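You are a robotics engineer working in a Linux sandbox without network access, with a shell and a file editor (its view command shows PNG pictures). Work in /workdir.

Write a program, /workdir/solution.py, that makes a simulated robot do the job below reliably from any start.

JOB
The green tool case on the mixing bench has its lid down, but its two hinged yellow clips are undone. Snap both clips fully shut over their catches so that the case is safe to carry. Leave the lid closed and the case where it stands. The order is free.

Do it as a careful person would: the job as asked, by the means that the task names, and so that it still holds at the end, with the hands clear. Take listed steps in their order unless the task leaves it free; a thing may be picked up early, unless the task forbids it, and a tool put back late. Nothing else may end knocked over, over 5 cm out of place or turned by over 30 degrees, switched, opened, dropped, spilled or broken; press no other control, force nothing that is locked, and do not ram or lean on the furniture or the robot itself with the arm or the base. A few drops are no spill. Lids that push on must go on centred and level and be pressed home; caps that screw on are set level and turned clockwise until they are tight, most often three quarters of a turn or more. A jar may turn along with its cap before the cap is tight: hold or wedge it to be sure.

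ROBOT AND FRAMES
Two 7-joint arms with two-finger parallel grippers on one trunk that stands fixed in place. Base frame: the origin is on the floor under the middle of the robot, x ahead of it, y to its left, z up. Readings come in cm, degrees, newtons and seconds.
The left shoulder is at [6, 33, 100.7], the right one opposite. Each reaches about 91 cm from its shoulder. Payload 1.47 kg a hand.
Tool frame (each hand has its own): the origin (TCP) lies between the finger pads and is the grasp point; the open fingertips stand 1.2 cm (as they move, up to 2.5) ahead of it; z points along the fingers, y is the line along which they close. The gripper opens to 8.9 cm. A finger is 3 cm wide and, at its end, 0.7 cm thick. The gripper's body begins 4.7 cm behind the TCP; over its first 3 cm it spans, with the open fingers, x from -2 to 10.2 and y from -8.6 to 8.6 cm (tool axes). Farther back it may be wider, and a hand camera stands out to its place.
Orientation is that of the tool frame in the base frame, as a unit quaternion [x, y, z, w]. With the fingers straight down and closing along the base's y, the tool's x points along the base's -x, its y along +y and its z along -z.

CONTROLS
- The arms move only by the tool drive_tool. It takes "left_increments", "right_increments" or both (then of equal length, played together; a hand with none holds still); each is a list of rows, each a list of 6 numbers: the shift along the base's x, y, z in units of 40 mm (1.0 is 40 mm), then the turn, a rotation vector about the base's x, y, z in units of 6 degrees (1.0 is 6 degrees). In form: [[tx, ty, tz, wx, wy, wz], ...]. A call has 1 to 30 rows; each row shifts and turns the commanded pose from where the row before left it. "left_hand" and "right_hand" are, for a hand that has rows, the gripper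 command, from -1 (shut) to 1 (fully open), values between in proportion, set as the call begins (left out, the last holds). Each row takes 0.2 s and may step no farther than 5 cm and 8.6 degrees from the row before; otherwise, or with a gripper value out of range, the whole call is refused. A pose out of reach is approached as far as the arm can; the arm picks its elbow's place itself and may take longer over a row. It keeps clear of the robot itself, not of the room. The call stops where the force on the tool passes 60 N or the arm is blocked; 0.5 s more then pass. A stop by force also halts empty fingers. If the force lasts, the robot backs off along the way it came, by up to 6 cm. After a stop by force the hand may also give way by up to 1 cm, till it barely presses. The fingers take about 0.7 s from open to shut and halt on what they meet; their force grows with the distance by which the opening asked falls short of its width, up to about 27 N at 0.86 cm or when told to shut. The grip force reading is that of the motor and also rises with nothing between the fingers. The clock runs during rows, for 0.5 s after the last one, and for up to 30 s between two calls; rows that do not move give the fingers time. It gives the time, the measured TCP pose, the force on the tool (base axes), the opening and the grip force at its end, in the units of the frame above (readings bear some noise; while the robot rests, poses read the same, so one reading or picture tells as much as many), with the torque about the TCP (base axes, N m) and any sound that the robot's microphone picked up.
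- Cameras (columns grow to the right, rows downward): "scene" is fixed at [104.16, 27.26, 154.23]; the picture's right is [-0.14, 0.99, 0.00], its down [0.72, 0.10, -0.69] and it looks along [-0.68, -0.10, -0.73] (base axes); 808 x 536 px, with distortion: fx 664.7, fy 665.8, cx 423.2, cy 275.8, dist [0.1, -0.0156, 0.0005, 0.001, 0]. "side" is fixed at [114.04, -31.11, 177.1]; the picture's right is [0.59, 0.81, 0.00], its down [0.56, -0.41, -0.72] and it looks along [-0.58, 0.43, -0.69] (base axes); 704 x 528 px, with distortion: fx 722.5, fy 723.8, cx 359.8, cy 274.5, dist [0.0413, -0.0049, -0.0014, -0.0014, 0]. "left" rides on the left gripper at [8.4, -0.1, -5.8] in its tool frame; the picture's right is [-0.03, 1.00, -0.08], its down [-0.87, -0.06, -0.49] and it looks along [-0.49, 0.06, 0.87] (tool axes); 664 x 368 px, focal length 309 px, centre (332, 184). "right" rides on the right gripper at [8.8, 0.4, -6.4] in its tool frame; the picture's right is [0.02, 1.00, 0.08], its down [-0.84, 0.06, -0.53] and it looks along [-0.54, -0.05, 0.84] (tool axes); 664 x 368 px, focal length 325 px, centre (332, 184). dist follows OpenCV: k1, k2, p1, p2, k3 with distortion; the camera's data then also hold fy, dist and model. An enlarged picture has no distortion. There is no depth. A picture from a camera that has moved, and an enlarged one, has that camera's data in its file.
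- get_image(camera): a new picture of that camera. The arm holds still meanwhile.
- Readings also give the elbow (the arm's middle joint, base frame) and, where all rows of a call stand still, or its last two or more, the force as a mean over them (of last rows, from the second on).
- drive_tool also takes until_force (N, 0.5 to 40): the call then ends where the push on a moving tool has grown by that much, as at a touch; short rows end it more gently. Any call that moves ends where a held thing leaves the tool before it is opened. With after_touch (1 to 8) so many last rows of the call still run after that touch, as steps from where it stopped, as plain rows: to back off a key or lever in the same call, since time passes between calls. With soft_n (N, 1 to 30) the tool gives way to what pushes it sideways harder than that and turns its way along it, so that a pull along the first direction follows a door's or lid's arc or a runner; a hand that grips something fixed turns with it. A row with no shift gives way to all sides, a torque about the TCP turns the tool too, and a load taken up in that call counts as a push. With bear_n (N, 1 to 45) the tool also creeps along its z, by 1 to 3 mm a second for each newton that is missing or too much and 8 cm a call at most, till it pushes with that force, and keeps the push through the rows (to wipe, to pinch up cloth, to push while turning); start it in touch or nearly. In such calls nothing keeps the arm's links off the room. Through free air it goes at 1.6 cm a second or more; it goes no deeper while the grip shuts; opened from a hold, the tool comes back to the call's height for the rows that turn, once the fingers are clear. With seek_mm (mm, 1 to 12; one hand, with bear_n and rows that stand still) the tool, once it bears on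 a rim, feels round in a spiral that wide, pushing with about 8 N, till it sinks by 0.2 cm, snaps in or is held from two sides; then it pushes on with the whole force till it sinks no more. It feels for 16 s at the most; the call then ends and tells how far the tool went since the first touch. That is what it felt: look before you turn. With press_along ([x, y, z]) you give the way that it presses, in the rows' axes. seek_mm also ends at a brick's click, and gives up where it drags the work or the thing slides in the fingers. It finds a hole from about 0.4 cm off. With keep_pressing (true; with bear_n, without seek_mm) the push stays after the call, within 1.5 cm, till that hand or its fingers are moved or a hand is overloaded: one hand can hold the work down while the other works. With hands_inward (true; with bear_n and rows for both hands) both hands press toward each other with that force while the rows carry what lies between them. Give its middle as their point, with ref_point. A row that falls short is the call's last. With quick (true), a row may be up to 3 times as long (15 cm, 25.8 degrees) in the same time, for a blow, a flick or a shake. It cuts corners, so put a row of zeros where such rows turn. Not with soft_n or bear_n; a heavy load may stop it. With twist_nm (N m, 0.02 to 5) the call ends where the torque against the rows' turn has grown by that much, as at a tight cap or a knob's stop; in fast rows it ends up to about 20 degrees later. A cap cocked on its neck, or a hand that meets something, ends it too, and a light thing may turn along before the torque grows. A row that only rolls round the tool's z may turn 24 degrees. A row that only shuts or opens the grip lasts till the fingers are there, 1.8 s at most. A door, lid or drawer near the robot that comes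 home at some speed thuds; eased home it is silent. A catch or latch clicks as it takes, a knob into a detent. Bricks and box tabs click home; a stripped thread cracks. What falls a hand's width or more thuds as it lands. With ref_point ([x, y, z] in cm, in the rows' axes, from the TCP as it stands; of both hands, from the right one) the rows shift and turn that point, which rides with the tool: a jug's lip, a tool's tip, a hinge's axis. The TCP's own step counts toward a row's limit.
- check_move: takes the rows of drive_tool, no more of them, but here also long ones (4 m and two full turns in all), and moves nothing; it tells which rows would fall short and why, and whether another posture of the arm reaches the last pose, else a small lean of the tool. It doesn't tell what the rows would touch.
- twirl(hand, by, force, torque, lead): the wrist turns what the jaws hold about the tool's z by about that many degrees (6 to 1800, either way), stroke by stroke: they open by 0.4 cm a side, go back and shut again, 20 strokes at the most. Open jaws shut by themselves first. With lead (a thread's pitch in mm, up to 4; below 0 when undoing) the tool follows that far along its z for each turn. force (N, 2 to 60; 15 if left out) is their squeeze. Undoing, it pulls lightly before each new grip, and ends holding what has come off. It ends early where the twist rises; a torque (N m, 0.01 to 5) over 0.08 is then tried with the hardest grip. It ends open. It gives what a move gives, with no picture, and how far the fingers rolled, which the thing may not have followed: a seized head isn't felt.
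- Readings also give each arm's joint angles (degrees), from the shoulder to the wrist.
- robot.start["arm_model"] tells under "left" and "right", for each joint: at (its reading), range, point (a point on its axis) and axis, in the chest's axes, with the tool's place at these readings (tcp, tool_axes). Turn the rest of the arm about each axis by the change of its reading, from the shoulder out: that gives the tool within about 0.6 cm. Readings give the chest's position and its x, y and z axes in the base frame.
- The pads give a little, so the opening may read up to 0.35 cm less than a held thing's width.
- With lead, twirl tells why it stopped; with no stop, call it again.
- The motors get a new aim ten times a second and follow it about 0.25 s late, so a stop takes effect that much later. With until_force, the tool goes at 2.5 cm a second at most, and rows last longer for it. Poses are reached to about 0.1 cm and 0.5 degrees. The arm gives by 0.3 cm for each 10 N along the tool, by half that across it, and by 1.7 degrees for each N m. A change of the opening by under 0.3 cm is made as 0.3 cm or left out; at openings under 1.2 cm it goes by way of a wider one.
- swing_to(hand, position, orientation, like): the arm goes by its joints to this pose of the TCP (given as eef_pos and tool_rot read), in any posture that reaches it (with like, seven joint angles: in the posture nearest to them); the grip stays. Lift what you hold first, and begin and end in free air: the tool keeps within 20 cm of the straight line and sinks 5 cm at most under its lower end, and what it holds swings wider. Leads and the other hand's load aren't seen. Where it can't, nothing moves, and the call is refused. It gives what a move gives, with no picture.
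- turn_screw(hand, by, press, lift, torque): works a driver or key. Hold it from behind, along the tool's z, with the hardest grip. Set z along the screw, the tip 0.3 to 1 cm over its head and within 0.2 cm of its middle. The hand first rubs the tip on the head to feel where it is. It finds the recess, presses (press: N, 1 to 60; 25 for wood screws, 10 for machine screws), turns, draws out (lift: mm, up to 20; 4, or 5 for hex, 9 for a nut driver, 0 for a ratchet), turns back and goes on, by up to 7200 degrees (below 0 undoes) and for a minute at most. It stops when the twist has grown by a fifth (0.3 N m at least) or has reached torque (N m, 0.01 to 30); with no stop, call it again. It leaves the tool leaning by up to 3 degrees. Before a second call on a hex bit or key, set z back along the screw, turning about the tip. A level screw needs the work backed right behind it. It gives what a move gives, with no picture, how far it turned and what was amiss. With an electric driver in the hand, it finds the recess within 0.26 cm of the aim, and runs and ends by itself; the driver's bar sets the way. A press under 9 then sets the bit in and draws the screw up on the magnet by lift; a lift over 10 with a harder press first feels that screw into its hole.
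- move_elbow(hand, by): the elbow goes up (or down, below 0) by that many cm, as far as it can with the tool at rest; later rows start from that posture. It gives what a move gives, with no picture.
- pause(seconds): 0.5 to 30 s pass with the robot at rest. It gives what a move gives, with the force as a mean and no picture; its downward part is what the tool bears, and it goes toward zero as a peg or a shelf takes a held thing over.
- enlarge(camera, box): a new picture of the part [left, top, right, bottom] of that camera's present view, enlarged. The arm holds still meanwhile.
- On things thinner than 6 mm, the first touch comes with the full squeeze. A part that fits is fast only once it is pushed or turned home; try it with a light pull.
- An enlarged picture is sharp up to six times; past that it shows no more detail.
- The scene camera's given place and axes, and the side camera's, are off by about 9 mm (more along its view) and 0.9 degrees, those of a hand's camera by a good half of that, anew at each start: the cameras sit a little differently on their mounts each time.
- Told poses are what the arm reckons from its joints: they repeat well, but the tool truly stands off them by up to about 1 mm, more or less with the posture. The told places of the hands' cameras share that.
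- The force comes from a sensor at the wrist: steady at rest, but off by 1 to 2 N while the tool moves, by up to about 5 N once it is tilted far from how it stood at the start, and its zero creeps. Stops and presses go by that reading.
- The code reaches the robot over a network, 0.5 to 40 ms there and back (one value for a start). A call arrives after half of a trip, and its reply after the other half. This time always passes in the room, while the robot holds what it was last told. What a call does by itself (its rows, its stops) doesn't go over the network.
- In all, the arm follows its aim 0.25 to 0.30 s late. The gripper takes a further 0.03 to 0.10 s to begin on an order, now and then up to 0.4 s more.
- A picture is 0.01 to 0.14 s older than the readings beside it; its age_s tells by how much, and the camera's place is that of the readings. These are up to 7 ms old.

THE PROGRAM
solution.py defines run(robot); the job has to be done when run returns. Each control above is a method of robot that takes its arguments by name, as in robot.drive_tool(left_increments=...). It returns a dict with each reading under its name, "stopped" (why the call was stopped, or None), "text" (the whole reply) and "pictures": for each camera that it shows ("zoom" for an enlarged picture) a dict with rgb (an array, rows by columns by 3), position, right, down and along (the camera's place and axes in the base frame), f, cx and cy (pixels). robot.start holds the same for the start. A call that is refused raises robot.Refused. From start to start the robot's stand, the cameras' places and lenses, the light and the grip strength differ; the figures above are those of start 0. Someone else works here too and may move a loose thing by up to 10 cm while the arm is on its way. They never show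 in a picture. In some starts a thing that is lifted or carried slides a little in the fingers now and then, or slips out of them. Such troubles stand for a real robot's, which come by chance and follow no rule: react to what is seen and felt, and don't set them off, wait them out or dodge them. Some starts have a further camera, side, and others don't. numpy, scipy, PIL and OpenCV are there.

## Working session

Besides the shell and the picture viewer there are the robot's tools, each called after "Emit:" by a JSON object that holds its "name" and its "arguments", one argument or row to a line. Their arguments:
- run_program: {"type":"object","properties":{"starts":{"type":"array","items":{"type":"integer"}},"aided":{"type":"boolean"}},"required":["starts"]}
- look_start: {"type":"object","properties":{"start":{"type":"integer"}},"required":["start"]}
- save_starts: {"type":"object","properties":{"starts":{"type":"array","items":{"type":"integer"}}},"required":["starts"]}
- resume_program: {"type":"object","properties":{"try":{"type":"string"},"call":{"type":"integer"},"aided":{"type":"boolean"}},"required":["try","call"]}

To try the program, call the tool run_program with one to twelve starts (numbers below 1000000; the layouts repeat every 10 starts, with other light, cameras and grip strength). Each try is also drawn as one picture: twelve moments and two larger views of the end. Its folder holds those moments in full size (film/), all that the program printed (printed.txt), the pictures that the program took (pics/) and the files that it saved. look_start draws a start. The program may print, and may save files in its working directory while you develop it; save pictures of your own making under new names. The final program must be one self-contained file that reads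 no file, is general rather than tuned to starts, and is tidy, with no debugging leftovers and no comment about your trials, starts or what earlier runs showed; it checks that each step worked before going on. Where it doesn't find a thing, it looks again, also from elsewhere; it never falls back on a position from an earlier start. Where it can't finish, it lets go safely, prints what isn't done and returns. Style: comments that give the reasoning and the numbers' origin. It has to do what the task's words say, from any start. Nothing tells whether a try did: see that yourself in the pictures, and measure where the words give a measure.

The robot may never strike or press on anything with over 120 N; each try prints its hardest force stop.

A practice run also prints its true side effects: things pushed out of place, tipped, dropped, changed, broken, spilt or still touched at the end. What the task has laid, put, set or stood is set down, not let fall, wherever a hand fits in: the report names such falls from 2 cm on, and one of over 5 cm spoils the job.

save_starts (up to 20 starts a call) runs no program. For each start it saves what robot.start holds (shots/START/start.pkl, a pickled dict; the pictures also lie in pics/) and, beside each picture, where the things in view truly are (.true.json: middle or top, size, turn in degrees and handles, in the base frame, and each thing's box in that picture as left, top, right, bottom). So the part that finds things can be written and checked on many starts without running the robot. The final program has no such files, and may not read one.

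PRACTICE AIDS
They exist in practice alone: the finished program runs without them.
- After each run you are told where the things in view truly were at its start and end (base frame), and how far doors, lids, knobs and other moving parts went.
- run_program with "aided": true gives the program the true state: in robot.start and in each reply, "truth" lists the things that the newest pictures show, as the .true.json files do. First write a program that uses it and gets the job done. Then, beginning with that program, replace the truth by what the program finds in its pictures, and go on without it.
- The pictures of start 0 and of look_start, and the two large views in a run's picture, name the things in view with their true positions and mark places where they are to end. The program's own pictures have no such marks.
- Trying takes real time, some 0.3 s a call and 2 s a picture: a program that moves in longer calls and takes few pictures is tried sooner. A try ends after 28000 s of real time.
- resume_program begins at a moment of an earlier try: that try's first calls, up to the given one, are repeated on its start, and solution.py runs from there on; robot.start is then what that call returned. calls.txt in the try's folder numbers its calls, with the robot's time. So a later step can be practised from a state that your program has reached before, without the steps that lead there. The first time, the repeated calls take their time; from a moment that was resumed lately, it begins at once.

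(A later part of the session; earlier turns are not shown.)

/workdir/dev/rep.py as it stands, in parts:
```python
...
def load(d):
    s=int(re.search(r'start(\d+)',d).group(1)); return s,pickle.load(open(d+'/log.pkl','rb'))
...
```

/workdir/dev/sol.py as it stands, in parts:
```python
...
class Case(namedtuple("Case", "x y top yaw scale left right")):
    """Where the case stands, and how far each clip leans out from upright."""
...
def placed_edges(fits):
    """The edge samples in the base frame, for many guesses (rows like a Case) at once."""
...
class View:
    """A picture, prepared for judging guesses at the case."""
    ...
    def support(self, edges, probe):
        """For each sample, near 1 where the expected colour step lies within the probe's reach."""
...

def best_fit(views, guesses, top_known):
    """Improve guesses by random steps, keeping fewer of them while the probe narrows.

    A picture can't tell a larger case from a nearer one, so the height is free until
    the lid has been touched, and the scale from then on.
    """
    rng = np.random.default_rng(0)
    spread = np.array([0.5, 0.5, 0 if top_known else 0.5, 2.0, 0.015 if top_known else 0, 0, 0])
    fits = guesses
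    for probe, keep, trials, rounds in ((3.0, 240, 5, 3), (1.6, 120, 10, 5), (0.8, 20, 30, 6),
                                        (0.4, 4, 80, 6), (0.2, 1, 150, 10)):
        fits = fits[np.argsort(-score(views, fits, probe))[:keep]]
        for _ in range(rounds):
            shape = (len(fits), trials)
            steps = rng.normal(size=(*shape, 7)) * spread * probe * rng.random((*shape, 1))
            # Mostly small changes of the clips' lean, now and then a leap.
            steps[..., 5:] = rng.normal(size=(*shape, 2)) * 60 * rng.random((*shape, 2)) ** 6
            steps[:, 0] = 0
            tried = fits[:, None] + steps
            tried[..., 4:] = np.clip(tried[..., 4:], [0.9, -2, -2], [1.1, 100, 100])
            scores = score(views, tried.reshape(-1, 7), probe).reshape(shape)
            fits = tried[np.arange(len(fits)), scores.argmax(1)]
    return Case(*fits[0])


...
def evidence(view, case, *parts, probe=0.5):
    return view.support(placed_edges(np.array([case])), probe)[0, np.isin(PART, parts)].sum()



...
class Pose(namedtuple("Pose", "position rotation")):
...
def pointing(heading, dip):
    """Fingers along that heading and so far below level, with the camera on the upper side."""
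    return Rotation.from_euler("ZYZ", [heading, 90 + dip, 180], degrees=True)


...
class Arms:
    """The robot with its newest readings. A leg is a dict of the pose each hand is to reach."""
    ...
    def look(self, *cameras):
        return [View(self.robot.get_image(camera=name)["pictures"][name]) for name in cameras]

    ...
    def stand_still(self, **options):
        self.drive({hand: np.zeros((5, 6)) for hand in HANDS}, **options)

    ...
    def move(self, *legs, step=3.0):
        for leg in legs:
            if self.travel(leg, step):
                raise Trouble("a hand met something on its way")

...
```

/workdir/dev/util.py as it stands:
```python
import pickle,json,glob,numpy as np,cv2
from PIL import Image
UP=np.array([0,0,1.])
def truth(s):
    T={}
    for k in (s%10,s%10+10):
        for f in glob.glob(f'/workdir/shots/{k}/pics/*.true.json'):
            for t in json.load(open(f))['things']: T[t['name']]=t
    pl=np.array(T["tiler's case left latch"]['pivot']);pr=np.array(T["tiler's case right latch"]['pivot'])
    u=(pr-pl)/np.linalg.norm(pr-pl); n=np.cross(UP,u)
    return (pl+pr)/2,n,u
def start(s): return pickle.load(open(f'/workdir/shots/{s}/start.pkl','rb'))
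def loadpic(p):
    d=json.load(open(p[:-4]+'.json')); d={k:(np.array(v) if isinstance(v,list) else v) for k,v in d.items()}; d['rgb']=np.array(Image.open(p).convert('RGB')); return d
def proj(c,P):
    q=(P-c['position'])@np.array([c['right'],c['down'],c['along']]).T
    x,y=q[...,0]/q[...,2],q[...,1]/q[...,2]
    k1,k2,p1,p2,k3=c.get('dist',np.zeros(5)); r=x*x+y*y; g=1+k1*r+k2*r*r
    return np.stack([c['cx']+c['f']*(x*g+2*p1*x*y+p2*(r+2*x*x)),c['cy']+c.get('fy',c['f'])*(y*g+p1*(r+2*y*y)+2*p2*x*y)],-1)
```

View /workdir/runs/010_start4/film.png

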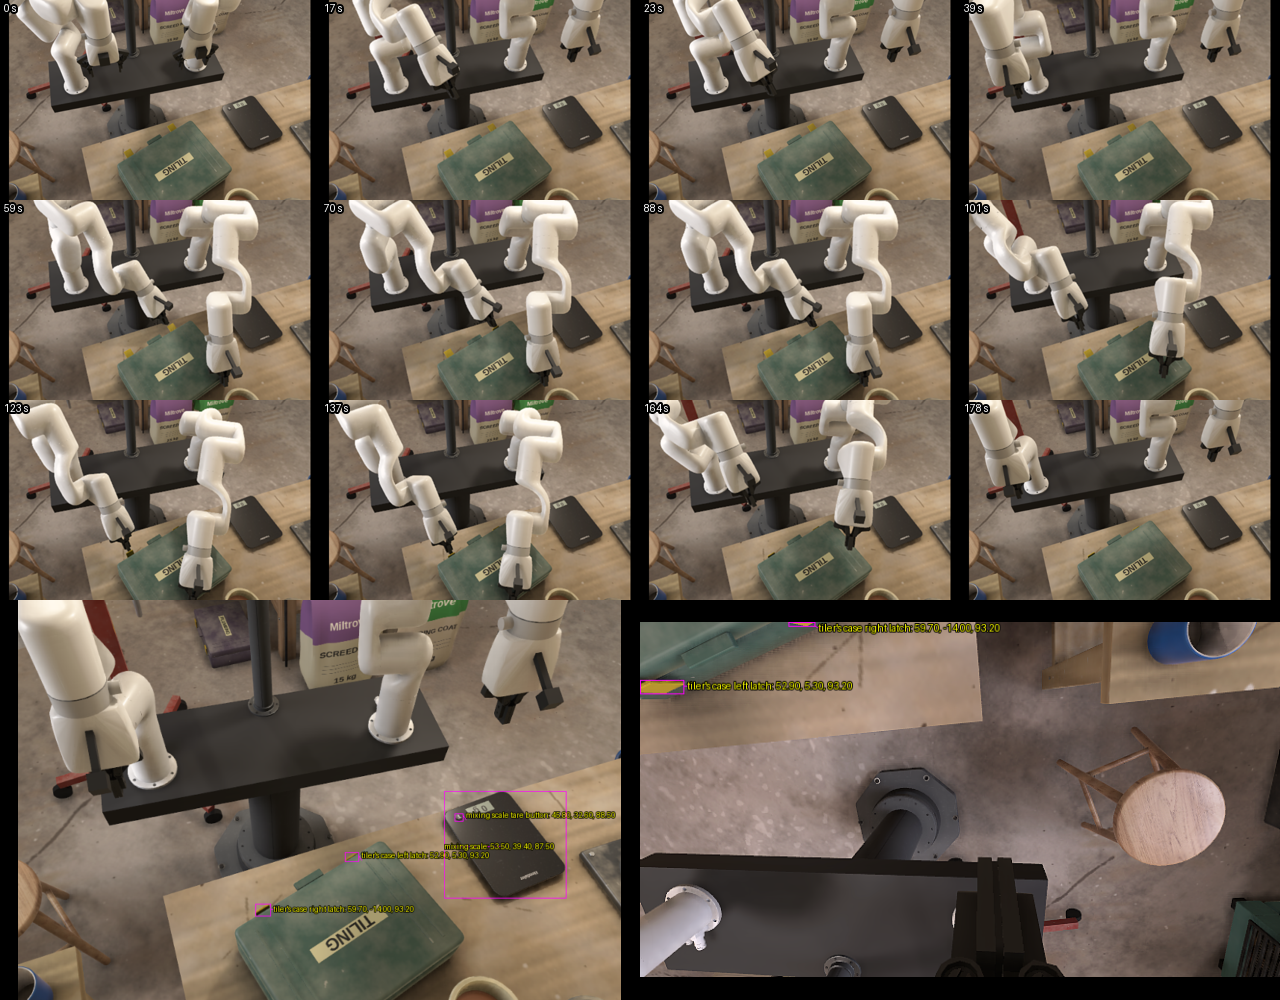

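View /workdir/runs/010_start0/film.png

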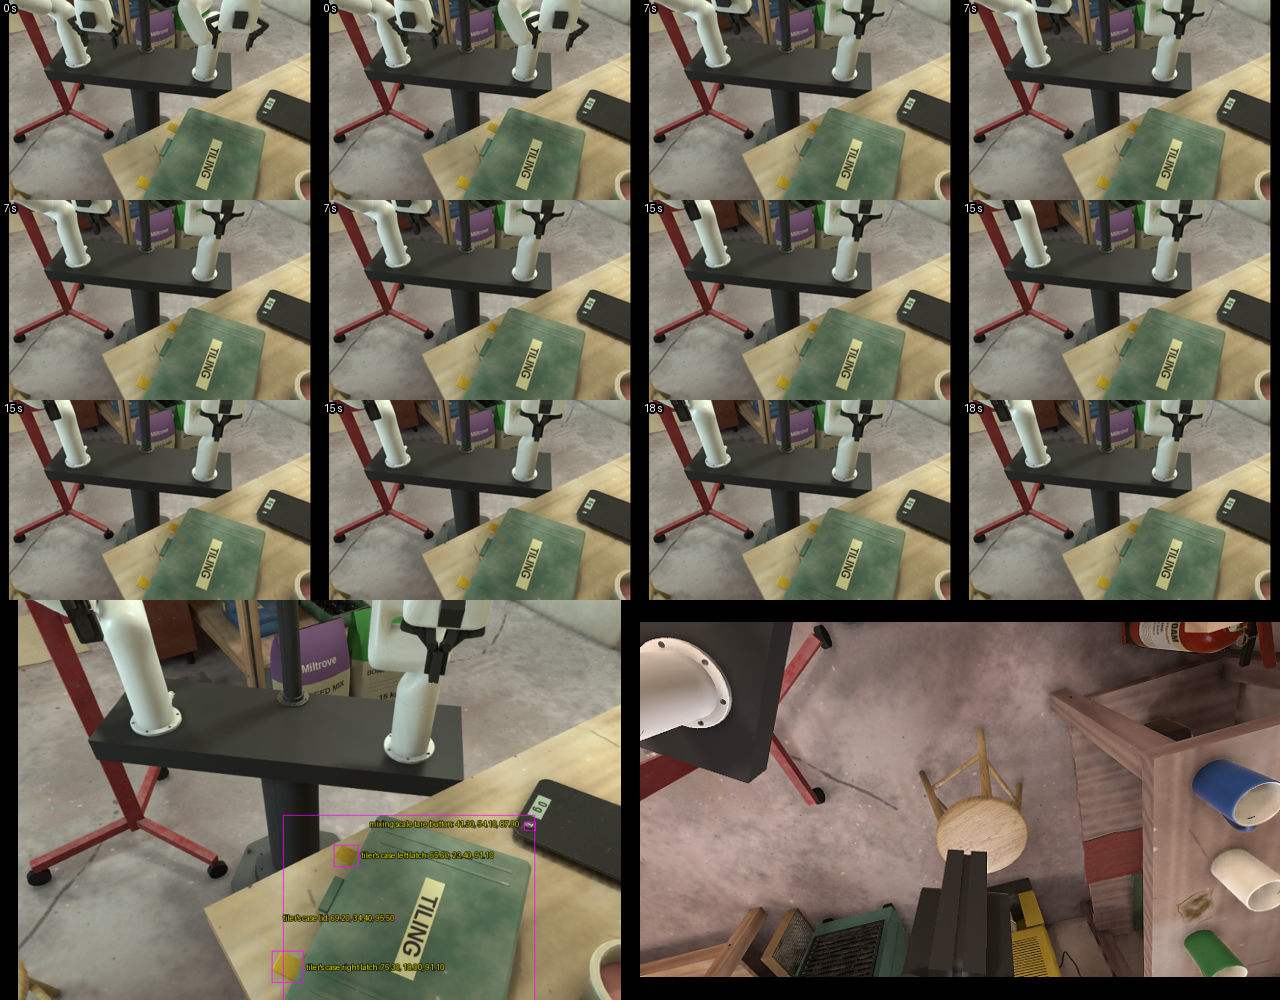

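```bash
cd /workdir/dev; python3 - <<'E'
import pickle,numpy as np
np.set_printoptions(suppress=True,precision=2,linewidth=200)
L=pickle.load(open('/workdir/runs/010_start4/log.pkl','rb'))
k=0;acc={'left':0,'right':0}
for e in L:
    if 'kw' not in e: continue
    k+=1
    if k in(33,72): acc={'left':0,'right':0}
    if 33<=k<=49 or 72<=k<=90:
        for h in acc: acc[h]=acc[h]+np.sum(e['kw'][h+'_increments'],0)[:3]*4
        if k in (33,40,49,72,80,88,89,90): print(k,acc,[round(np.linalg.norm(a),2) for a in acc.values()],e['out']['left_joint angles'],e['out']['right_joint angles'],e['out']['stopped'])
E
```

```text
33 {'left': array([-0.12, -0.05, -0.05]), 'right': array([ 0.11,  0.05, -0.  ])} [np.float64(0.14), np.float64(0.12)] [12.9, 28.8, 3.5, 90.3, -26.1, 26.4, 35.8] [-110.0, -4.3, 148.7, 134.4, -13.5, 1.0, 17.2] None
40 {'left': array([-0.91, -0.76, -0.7 ]), 'right': array([0.89, 0.14, 0.25])} [np.float64(1.38), np.float64(0.94)] [14.0, 28.4, 2.1, 91.3, -27.6, 24.9, 38.0] [-111.1, -4.4, 150.2, 133.7, -10.2, 2.4, 14.3] None
49 {'left': array([-1.95, -1.84, -1.78]), 'right': array([1.83, 0.18, 0.65])} [np.float64(3.22), np.float64(1.95)] [15.7, 27.9, -0.1, 92.7, -29.9, 23.0, 41.4] [-113.4, -4.7, 153.0, 132.8, -5.3, 3.6, 9.2] None
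72 {'left': array([-0.11, -0.07, -0.04]), 'right': array([ 0.1 ,  0.07, -0.01])} [np.float64(0.13), np.float64(0.12)] [19.0, 42.3, 3.8, 79.6, -10.8, 5.6, 8.3] [-114.3, 3.9, 130.3, 140.4, -30.6, 2.5, 27.6] None
80 {'left': array([-0.95, -1.15, -0.61]), 'right': array([0.5 , 0.69, 0.34])} [np.float64(1.61), np.float64(0.91)] [21.1, 42.0, 0.9, 80.5, -11.1, 4.2, 10.2] [-113.4, 3.6, 129.8, 139.7, -29.6, 3.8, 27.5] None
88 {'left': array([-1.85, -2.42, -1.3 ]), 'right': array([0.76, 1.24, 0.65])} [np.float64(3.31), np.float64(1.59)] [23.8, 42.0, -2.7, 81.1, -11.3, 2.8, 12.4] [-112.7, 3.5, 129.6, 139.0, -29.2, 5.3, 27.7] None
89 {'left': array([-1.95, -2.57, -1.4 ]), 'right': array([0.81, 1.31, 0.67])} [np.float64(3.51), np.float64(1.68)] [24.1, 42.0, -3.1, 81.1, -11.4, 2.8, 12.6] [-112.6, 3.5, 129.5, 138.9, -29.3, 5.4, 27.9] None
90 {'left': array([-2.1 , -2.69, -1.5 ]), 'right': array([0.85, 1.35, 0.72])} [np.float64(3.73), np.float64(1.75)] [24.7, 42.1, -4.0, 81.2, -11.6, 2.3, 13.2] [-112.5, 3.9, 129.4, 138.9, -29.9, 6.0, 28.3] stopped in row 3 (left hand): the arm was blocked; the commanded pose is now the measured one
```

View /workdir/dev/m_side0.png

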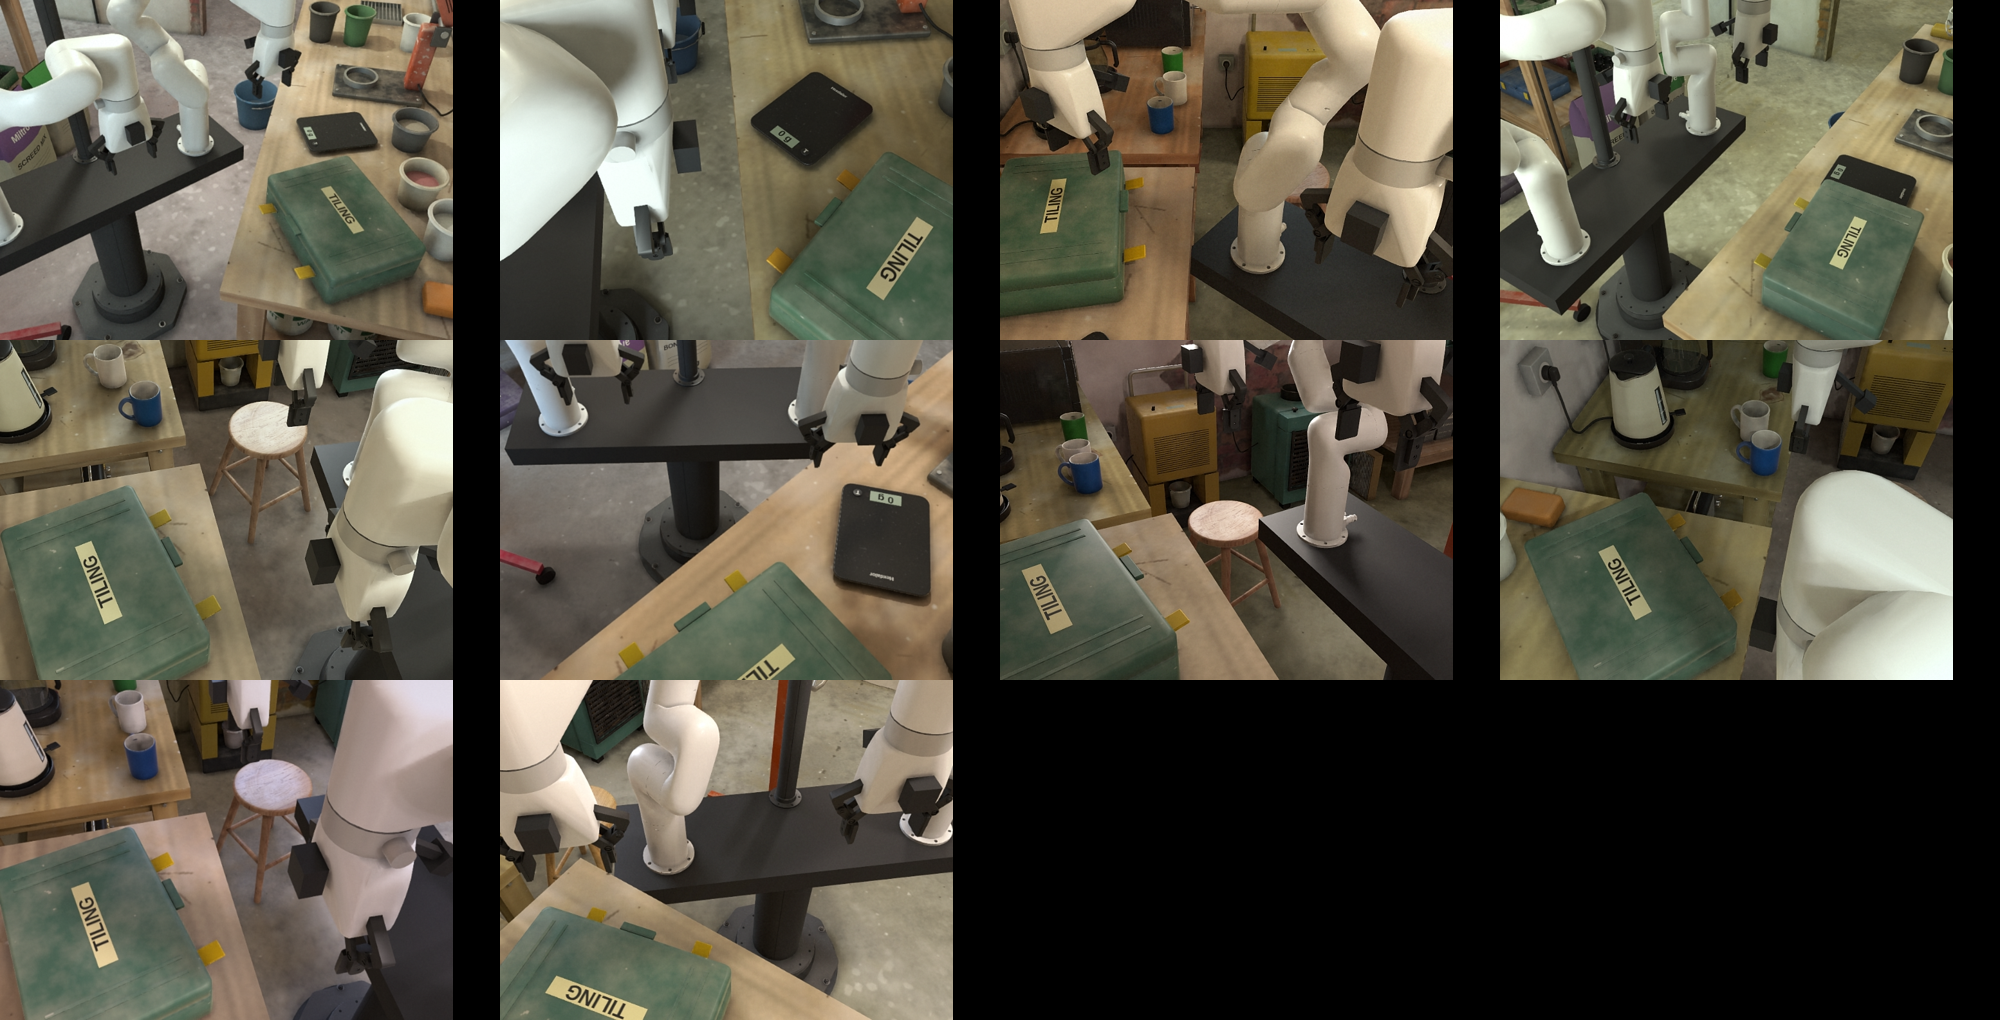

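```bash
cd /workdir/dev; python3 - <<'E'
import pickle
L=pickle.load(open('/workdir/runs/010_start0/log.pkl','rb'))
for e in L:
    r=e['out']
    if isinstance(r,dict): print(e['kind'],r.get('right_elbow'))
E
cp sol.py ../solution.py; cat >> ../solution.py <<'E'
def run(robot):
    a=Arms(robot); a.stand_still(left_hand=-1)
    p=Pose(np.array([55,30,125.]),pointing(0,60))
    a.reading.update(robot.swing_to(hand='left',position=p.position.tolist(),orientation=p.rotation.as_quat().tolist(),like=[0,-20,0,100,0,90,0]))
    for pos,h,d in (([52,12,135],-110,-15),([38,5,150],-100,-5)):
        try: a.move({'left':Pose(np.array(pos,float),pointing(h,d))})
        except Trouble as t: print(t)
        a.look('left')
E
```

```text
start [27.39, -41.0, 119.82]
drive_tool [27.39, -41.0, 119.82]
drive_tool [25.8, -38.5, 122.18]
swing_to [25.8, -38.58, 122.19]
swing_to [20.12, -45.19, 123.92]
drive_tool [19.51, -47.2, 123.11]
drive_tool [19.19, -49.1, 122.0]
```

Emit:
{"name": "run_program", "arguments": {
  "starts": [0],
  "aided": true
}}

```text
start 0: the program ran to its end; ended at 13 s after 6 calls; force stops 0; side effects: none; picture: runs/011_start0/film.png
truly, at the start (base frame, cm): tiler's case left latch middle [55.6, 23.4, 91.1], turned to 80.0 degrees (shut 0.0, open 80.0); tiler's case right latch middle [75.3, 18.0, 91.1], turned to 80.0 degrees (shut 0.0, open 80.0); mixing scale tare button middle [41.3, 54.1, 87.9], slid to -0.0 (shut 0.0, open 0.2); tiler's case lid middle [69.2, 34.4, 95.5], turned to -0.0 degrees (shut 0.0, open 105.0); mixing scale middle [40.0, 64.2, 86.9], turned -25.0 degrees; tiler's case middle [69.3, 34.6, 89.4], turned -15.0 degrees
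truly, at the end (base frame, cm): tiler's case left latch middle [55.6, 23.4, 91.1], turned to 80.0 degrees (shut 0.0, open 80.0); tiler's case right latch middle [75.3, 18.0, 91.1], turned to 80.0 degrees (shut 0.0, open 80.0)
truly, parts that move: tiler's case left latch turns from 0 (shut) to 80 (open) degrees: 80 at the start, 80 to 80 on the way, 80 at the end; tiler's case right latch turns from 0 (shut) to 80 (open) degrees: 80 at the start, 80 to 80 on the way, 80 at the end; mixing scale tare button slides from 0 (shut) to 2 (open) mm: -0 at the start, -0 to -0 on the way, -0 at the end; tiler's case lid turns from 0 (shut) to 105 (open) degrees: -0 at the start, -0 to -0 on the way, -0 at the end
```

```bash
cd /workdir/runs/011_start0/pics; ls; python3 -c "
import cv2,glob,numpy as np
f=sorted(glob.glob('*_left.png'))[1:]
cv2.imwrite('/workdir/dev/up.png',np.hstack([cv2.imread(x) for x in f]))"
```

```text
000_left.json
000_left.png
000_right.json
000_right.png
000_scene.json
000_scene.png
000_side.json
000_side.png
005_left.json
005_left.png
008_left.json
008_left.png
```

View /workdir/dev/up.png

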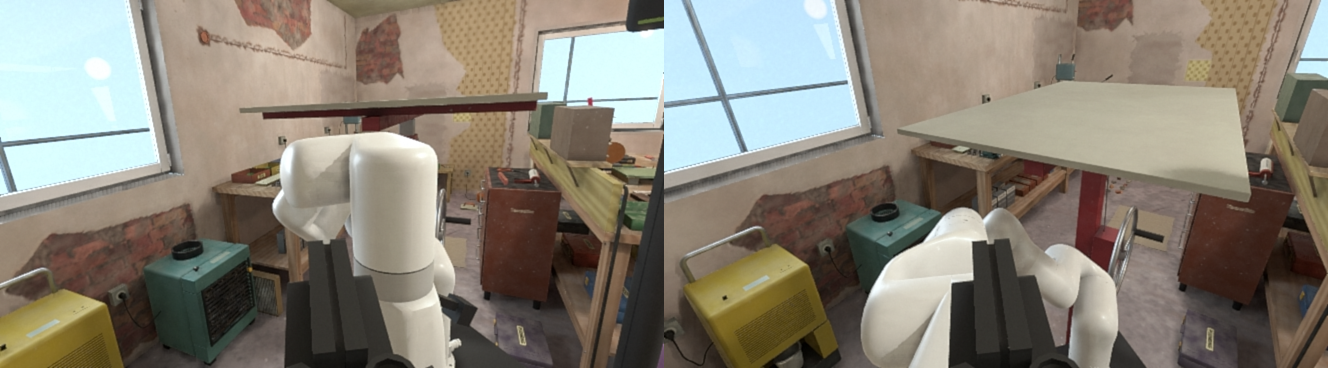

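```bash
cd /workdir/dev; python3 - <<'E'
from util import *
np.set_printoptions(suppress=True,precision=1,linewidth=200)
A=loadpic('/workdir/runs/011_start0/pics/005_left.png');B=loadpic('/workdir/runs/011_start0/pics/008_left.png')
def ray(c,p): d=c['along']+c['right']*(p[0]-c['cx'])/c['f']+c['down']*(p[1]-c['cy'])/c['f']; return d/np.linalg.norm(d)
def tri(p,q):
    a,b=ray(A,p),ray(B,q); t=np.linalg.lstsq(np.c_[a,-b],B['position']-A['position'],rcond=None)[0]
    return A['position']+a*t[0],B['position']+b*t[1]
c1=tri((240,108),(235,129));c2=tri((546,93),(584,190)); print(c1,c2)
z=c2[0][2]
far=[B['position']+ray(B,p)*(z-B['position'][2])/ray(B,p)[2] for p in((1237-664,88),(1062-664,81))]; print(far)
o,n,u=truth(0); M=np.array([n,u,UP]); loc=[M@(np.mean(c,0)-o) for c in (c1,c2)]+[M@(p-o) for p in far]; print(loc)
import cv2
im=np.full((800,2000,3),255,np.uint8)
for s in range(10):
    o,n,u=truth(s); M=np.array([n,u,UP]); P=[o+l@M for l in loc]
    print(s,P[:2],[max(start(k)[h+'_eef_pos'][2] for k in range(s,40,10)) for h in('left','right')])
E
```

```text
(array([ 43.9, -57.7, 141.6]), array([ 43.7, -57.7, 141.5])) (array([  3.7, -12.8, 141.6]), array([  3.6, -12.8, 141.6]))
[array([-66.2, -74. , 141.6]), array([ -24. , -120.4,  141.6])]
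[array([-83.1,  -0.2,  50.7]), array([-50.4, -50.8,  50.8]), array([-127.9, -102. ,   50.8]), array([-161.4,  -49. ,   50.8])]
0 [array([ 43.8, -57.7, 141.5]), array([  3.7, -12.8, 141.6])] [112.23, 111.09]
1 [array([  4.2,  53.3, 142.5]), array([ 63.7,  63.1, 142.6])] [115.66, 118.79]
2 [array([-33.3,   5.7, 140.6]), array([ 25.3,  19.7, 140.7])] [117.06, 113.49]
3 [array([-21.6, -12.7, 141.3]), array([ 10.9,  38. , 141.4])] [118.17, 117.14]
4 [array([-22.2, -31.5, 142.1]), array([ -8. ,  27. , 142.2])] [117.37, 117.75]
5 [array([  2.9, -46.2, 141. ]), array([ -0.4,  14. , 141.1])] [116.42, 112.91]
6 [array([-24.6, -25.4, 141.1]), array([  2.7,  28.3, 141.2])] [117.94, 117.95]
7 [array([  7.2, -80.5, 140.5]), array([-10.5, -22.9, 140.6])] [117.36, 115.13]
8 [array([-27.7, -28.2, 141.4]), array([ -8.1,  28.8, 141.5])] [114.18, 115.95]
9 [array([-33.9,   1.4, 140.7]), array([ 18.7,  30.6, 140.8])] [117.53, 115.68]
```

```bash
cd /workdir/dev; cat > kin.py <<'E'
import numpy as np,pickle,glob
from scipy.spatial.transform import Rotation as R
def fk(m,q):
    P=np.array(m['point'])+[0,0,100.7];A=np.array(m['axis']);t=np.array(m['tcp'])+[0,0,100.7];X=np.array(m['tool_axes'])
    for i in range(7):
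        r=R.from_rotvec(A[i]*np.radians(q[i]-m['at'][i])); c=P[i].copy()
        P[i+1:]=r.apply(P[i+1:]-c)+c if i<6 else P[7:]; 
        if i<6: A[i+1:]=r.apply(A[i+1:])
        t=r.apply(t-c)+c; X=r.apply(X)
    return P,A,t,X
def data(dirs):
    D=[]
    for d in dirs:
        L=pickle.load(open(d+'/log.pkl','rb')); M=L[0]['out']['arm_model']; prev=None; on=False
        for e in L:
            if e['kind']!='drive_tool': continue
            r=e['out']
            if 'squeeze' in e['stack'] and len(e['kw'].get('left_increments',[]))==3 and not r['stopped']:
                if not on: aim={h:np.array(prev[h+'_eef_pos']) for h in M}; on=True
                for h in M:
                    aim[h]=aim[h]+np.sum(e['kw'][h+'_increments'],0)[:3]*4
                    P,A,t,X=fk(M[h],r[h+'_joint angles']); F=-np.array(r[h+'_wrist_force']); mo=-100*np.array(r[h+'_moment'])
                    J=np.cross(A,t-P); tau=J@F+A@mo
                    D.append((J.T*tau,aim[h]-r[h+'_eef_pos'],F,t-P[1],X[2],tau))
            else: on=False
            prev=r
    return D
if __name__=='__main__':
    import sys
    from scipy.optimize import nnls
    np.set_printoptions(suppress=True,precision=2,linewidth=200)
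    D=data(sys.argv[1:]); D=[d for d in D if np.linalg.norm(d[2])>8]
    A=np.vstack([np.c_[d[0],d[2]] for d in D]); b=np.concatenate([d[1] for d in D])
    c,res=nnls(A,b); print('K Nm/rad',1/np.maximum(c[:7],1e-9)/100,c[7],res/np.sqrt(len(b)))
    A=np.vstack([np.c_[np.cross(np.cross(d[3],d[2]),d[3]),np.cross(np.cross(d[4],d[2]),d[4]),d[2]] for d in D])
    c,res=nnls(A,b); print(c*[1e6,1,1]*1000,res/np.sqrt(len(b)))
    for d,p in list(zip(D,(A@c).reshape(-1,3)))[::7]: print(d[2],d[1],p,d[5]/100)
E
python3 kin.py ../runs/010_start4 ../runs/010_start9
```

```text
K Nm/rad [    2695.34     1248.83      602.91     1106.84      173.24      580.5  10000000.  ] 0.020419929692195603 0.0658961041043779
[10154.05    38.21    10.63] 0.08934509315141453
[ 7.9  5.  -2.2] [0.24 0.08 0.02] [0.25 0.09 0.07] [-0.73 -0.74 -0.7  -2.02  0.12 -0.68 -0.03]
[-15.8  -3.6  -3.9] [-0.66 -0.66 -0.62] [-0.71 -0.56 -0.63] [ 5.44  3.46  4.88  6.12  0.48  2.09 -0.01]
[21.1  8.9 -2.3] [0.88 0.03 0.3 ] [0.86 0.02 0.35] [-3.99 -0.27 -4.   -6.3   0.56 -2.32  0.01]
[-29.8  -9.1  -9.5] [-1.43 -1.5  -1.45] [-1.39 -1.28 -1.38] [11.84  8.   10.75 12.42  0.86  3.59  0.01]
[30.6 11.9 -2.8] [1.39 0.03 0.52] [ 1.29 -0.02  0.52] [-6.29 -0.11 -6.32 -9.18  0.79 -3.67  0.07]
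[12.2  8.2 -2.3] [0.25 0.49 0.19] [0.31 0.42 0.18] [ 2.05 -0.13  2.02 -3.72 -0.05 -1.84 -0.08]
[-15.8 -12.4  -6.1] [-1.05 -1.55 -0.76] [-1.09 -1.73 -0.83] [14.05  5.48 10.78  5.89 -0.93  1.76  0.2 ]
[20.9 14.8 -1.9] [0.4  0.91 0.49] [0.57 0.8  0.42] [ 3.91  0.66  3.9  -7.52 -0.07 -3.83 -0.13]
[-24.9 -20.  -10.2] [-1.79 -2.63 -1.42] [-1.73 -2.77 -1.37] [22.56  8.98 17.6   8.9  -1.63  2.45  0.33]
[-8.7  4.7 -0.5] [-0.25  0.3  -0.24] [-0.33  0.32 -0.2 ] [1.71 0.87 1.72 3.51 0.08 2.04 0.03]
[-12.2   6.9  -1.7] [-0.5   0.27 -0.41] [-0.48  0.38 -0.32] [ 0.32  1.67  0.38  5.65 -0.7   2.46  0.1 ]
```

```bash
cd /workdir/dev; ls ../runs/010_start4/pics | grep png | tr '\n' ' '; cat > ov.py <<'E'
import sys
from rep import *
import sol
def fits(d):
    s,L=load(d); pics=sorted(p for p in glob.glob(d+'/pics/*.png') if '/000_' not in p); i=0; cur=[]; out=[]; fresh=True
    for e in L:
        if e['kind']=='get_image':
            if fresh: cur=[]; fresh=False
            cur.append(pics[i]); i+=1
        elif e['kind']=='best_fit' and cur: out.append((sol.Case(*e['out']),cur)); fresh=True
    return out
def draw(p,c):
    P=loadpic(p); v=sol.View(P); E=sol.placed_edges(np.array([c])); su=v.support(E,.5)[0]; im=P['rgb'][...,::-1].copy()
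    for q,w in zip(proj(P,E[0][0]),su):
        if abs(q).max()<2000: cv2.circle(im,(int(q[0]),int(q[1])),2,(255,0,255) if w>.4 else (0,0,255) if w<-.2 else (255,255,0),-1)
    cv2.putText(im,p[-13:]+' %.0f %.0f %.0f %.0f'%tuple(sol.evidence(v,c,k) for k in('box','label','left','right')),(5,360),0,.7,(0,255,255),2)
    return im
if __name__=='__main__':
    F=fits(sys.argv[1]); ims=[]
    for k in sys.argv[2:]:
        c,ps=F[int(k)]; ims+=[cv2.resize(draw(p,c),(664,368)) for p in ps]
    if len(ims)%2: ims.append(ims[0]*0)
    cv2.imwrite('/workdir/dev/ov.png',np.vstack([np.hstack(ims[i:i+2]) for i in range(0,len(ims),2)]))
E
python3 ov.py ../runs/010_start4 0 4 6 7
```

```text
000_left.png 000_right.png 000_scene.png 000_side.png 008_right.png 009_scene.png 011_right.png 012_scene.png 014_right.png 015_scene.png 024_left.png 025_right.png 065_left.png 066_right.png 073_left.png 074_right.png 118_left.png 119_right.png 125_left.png 126_right.png 
```

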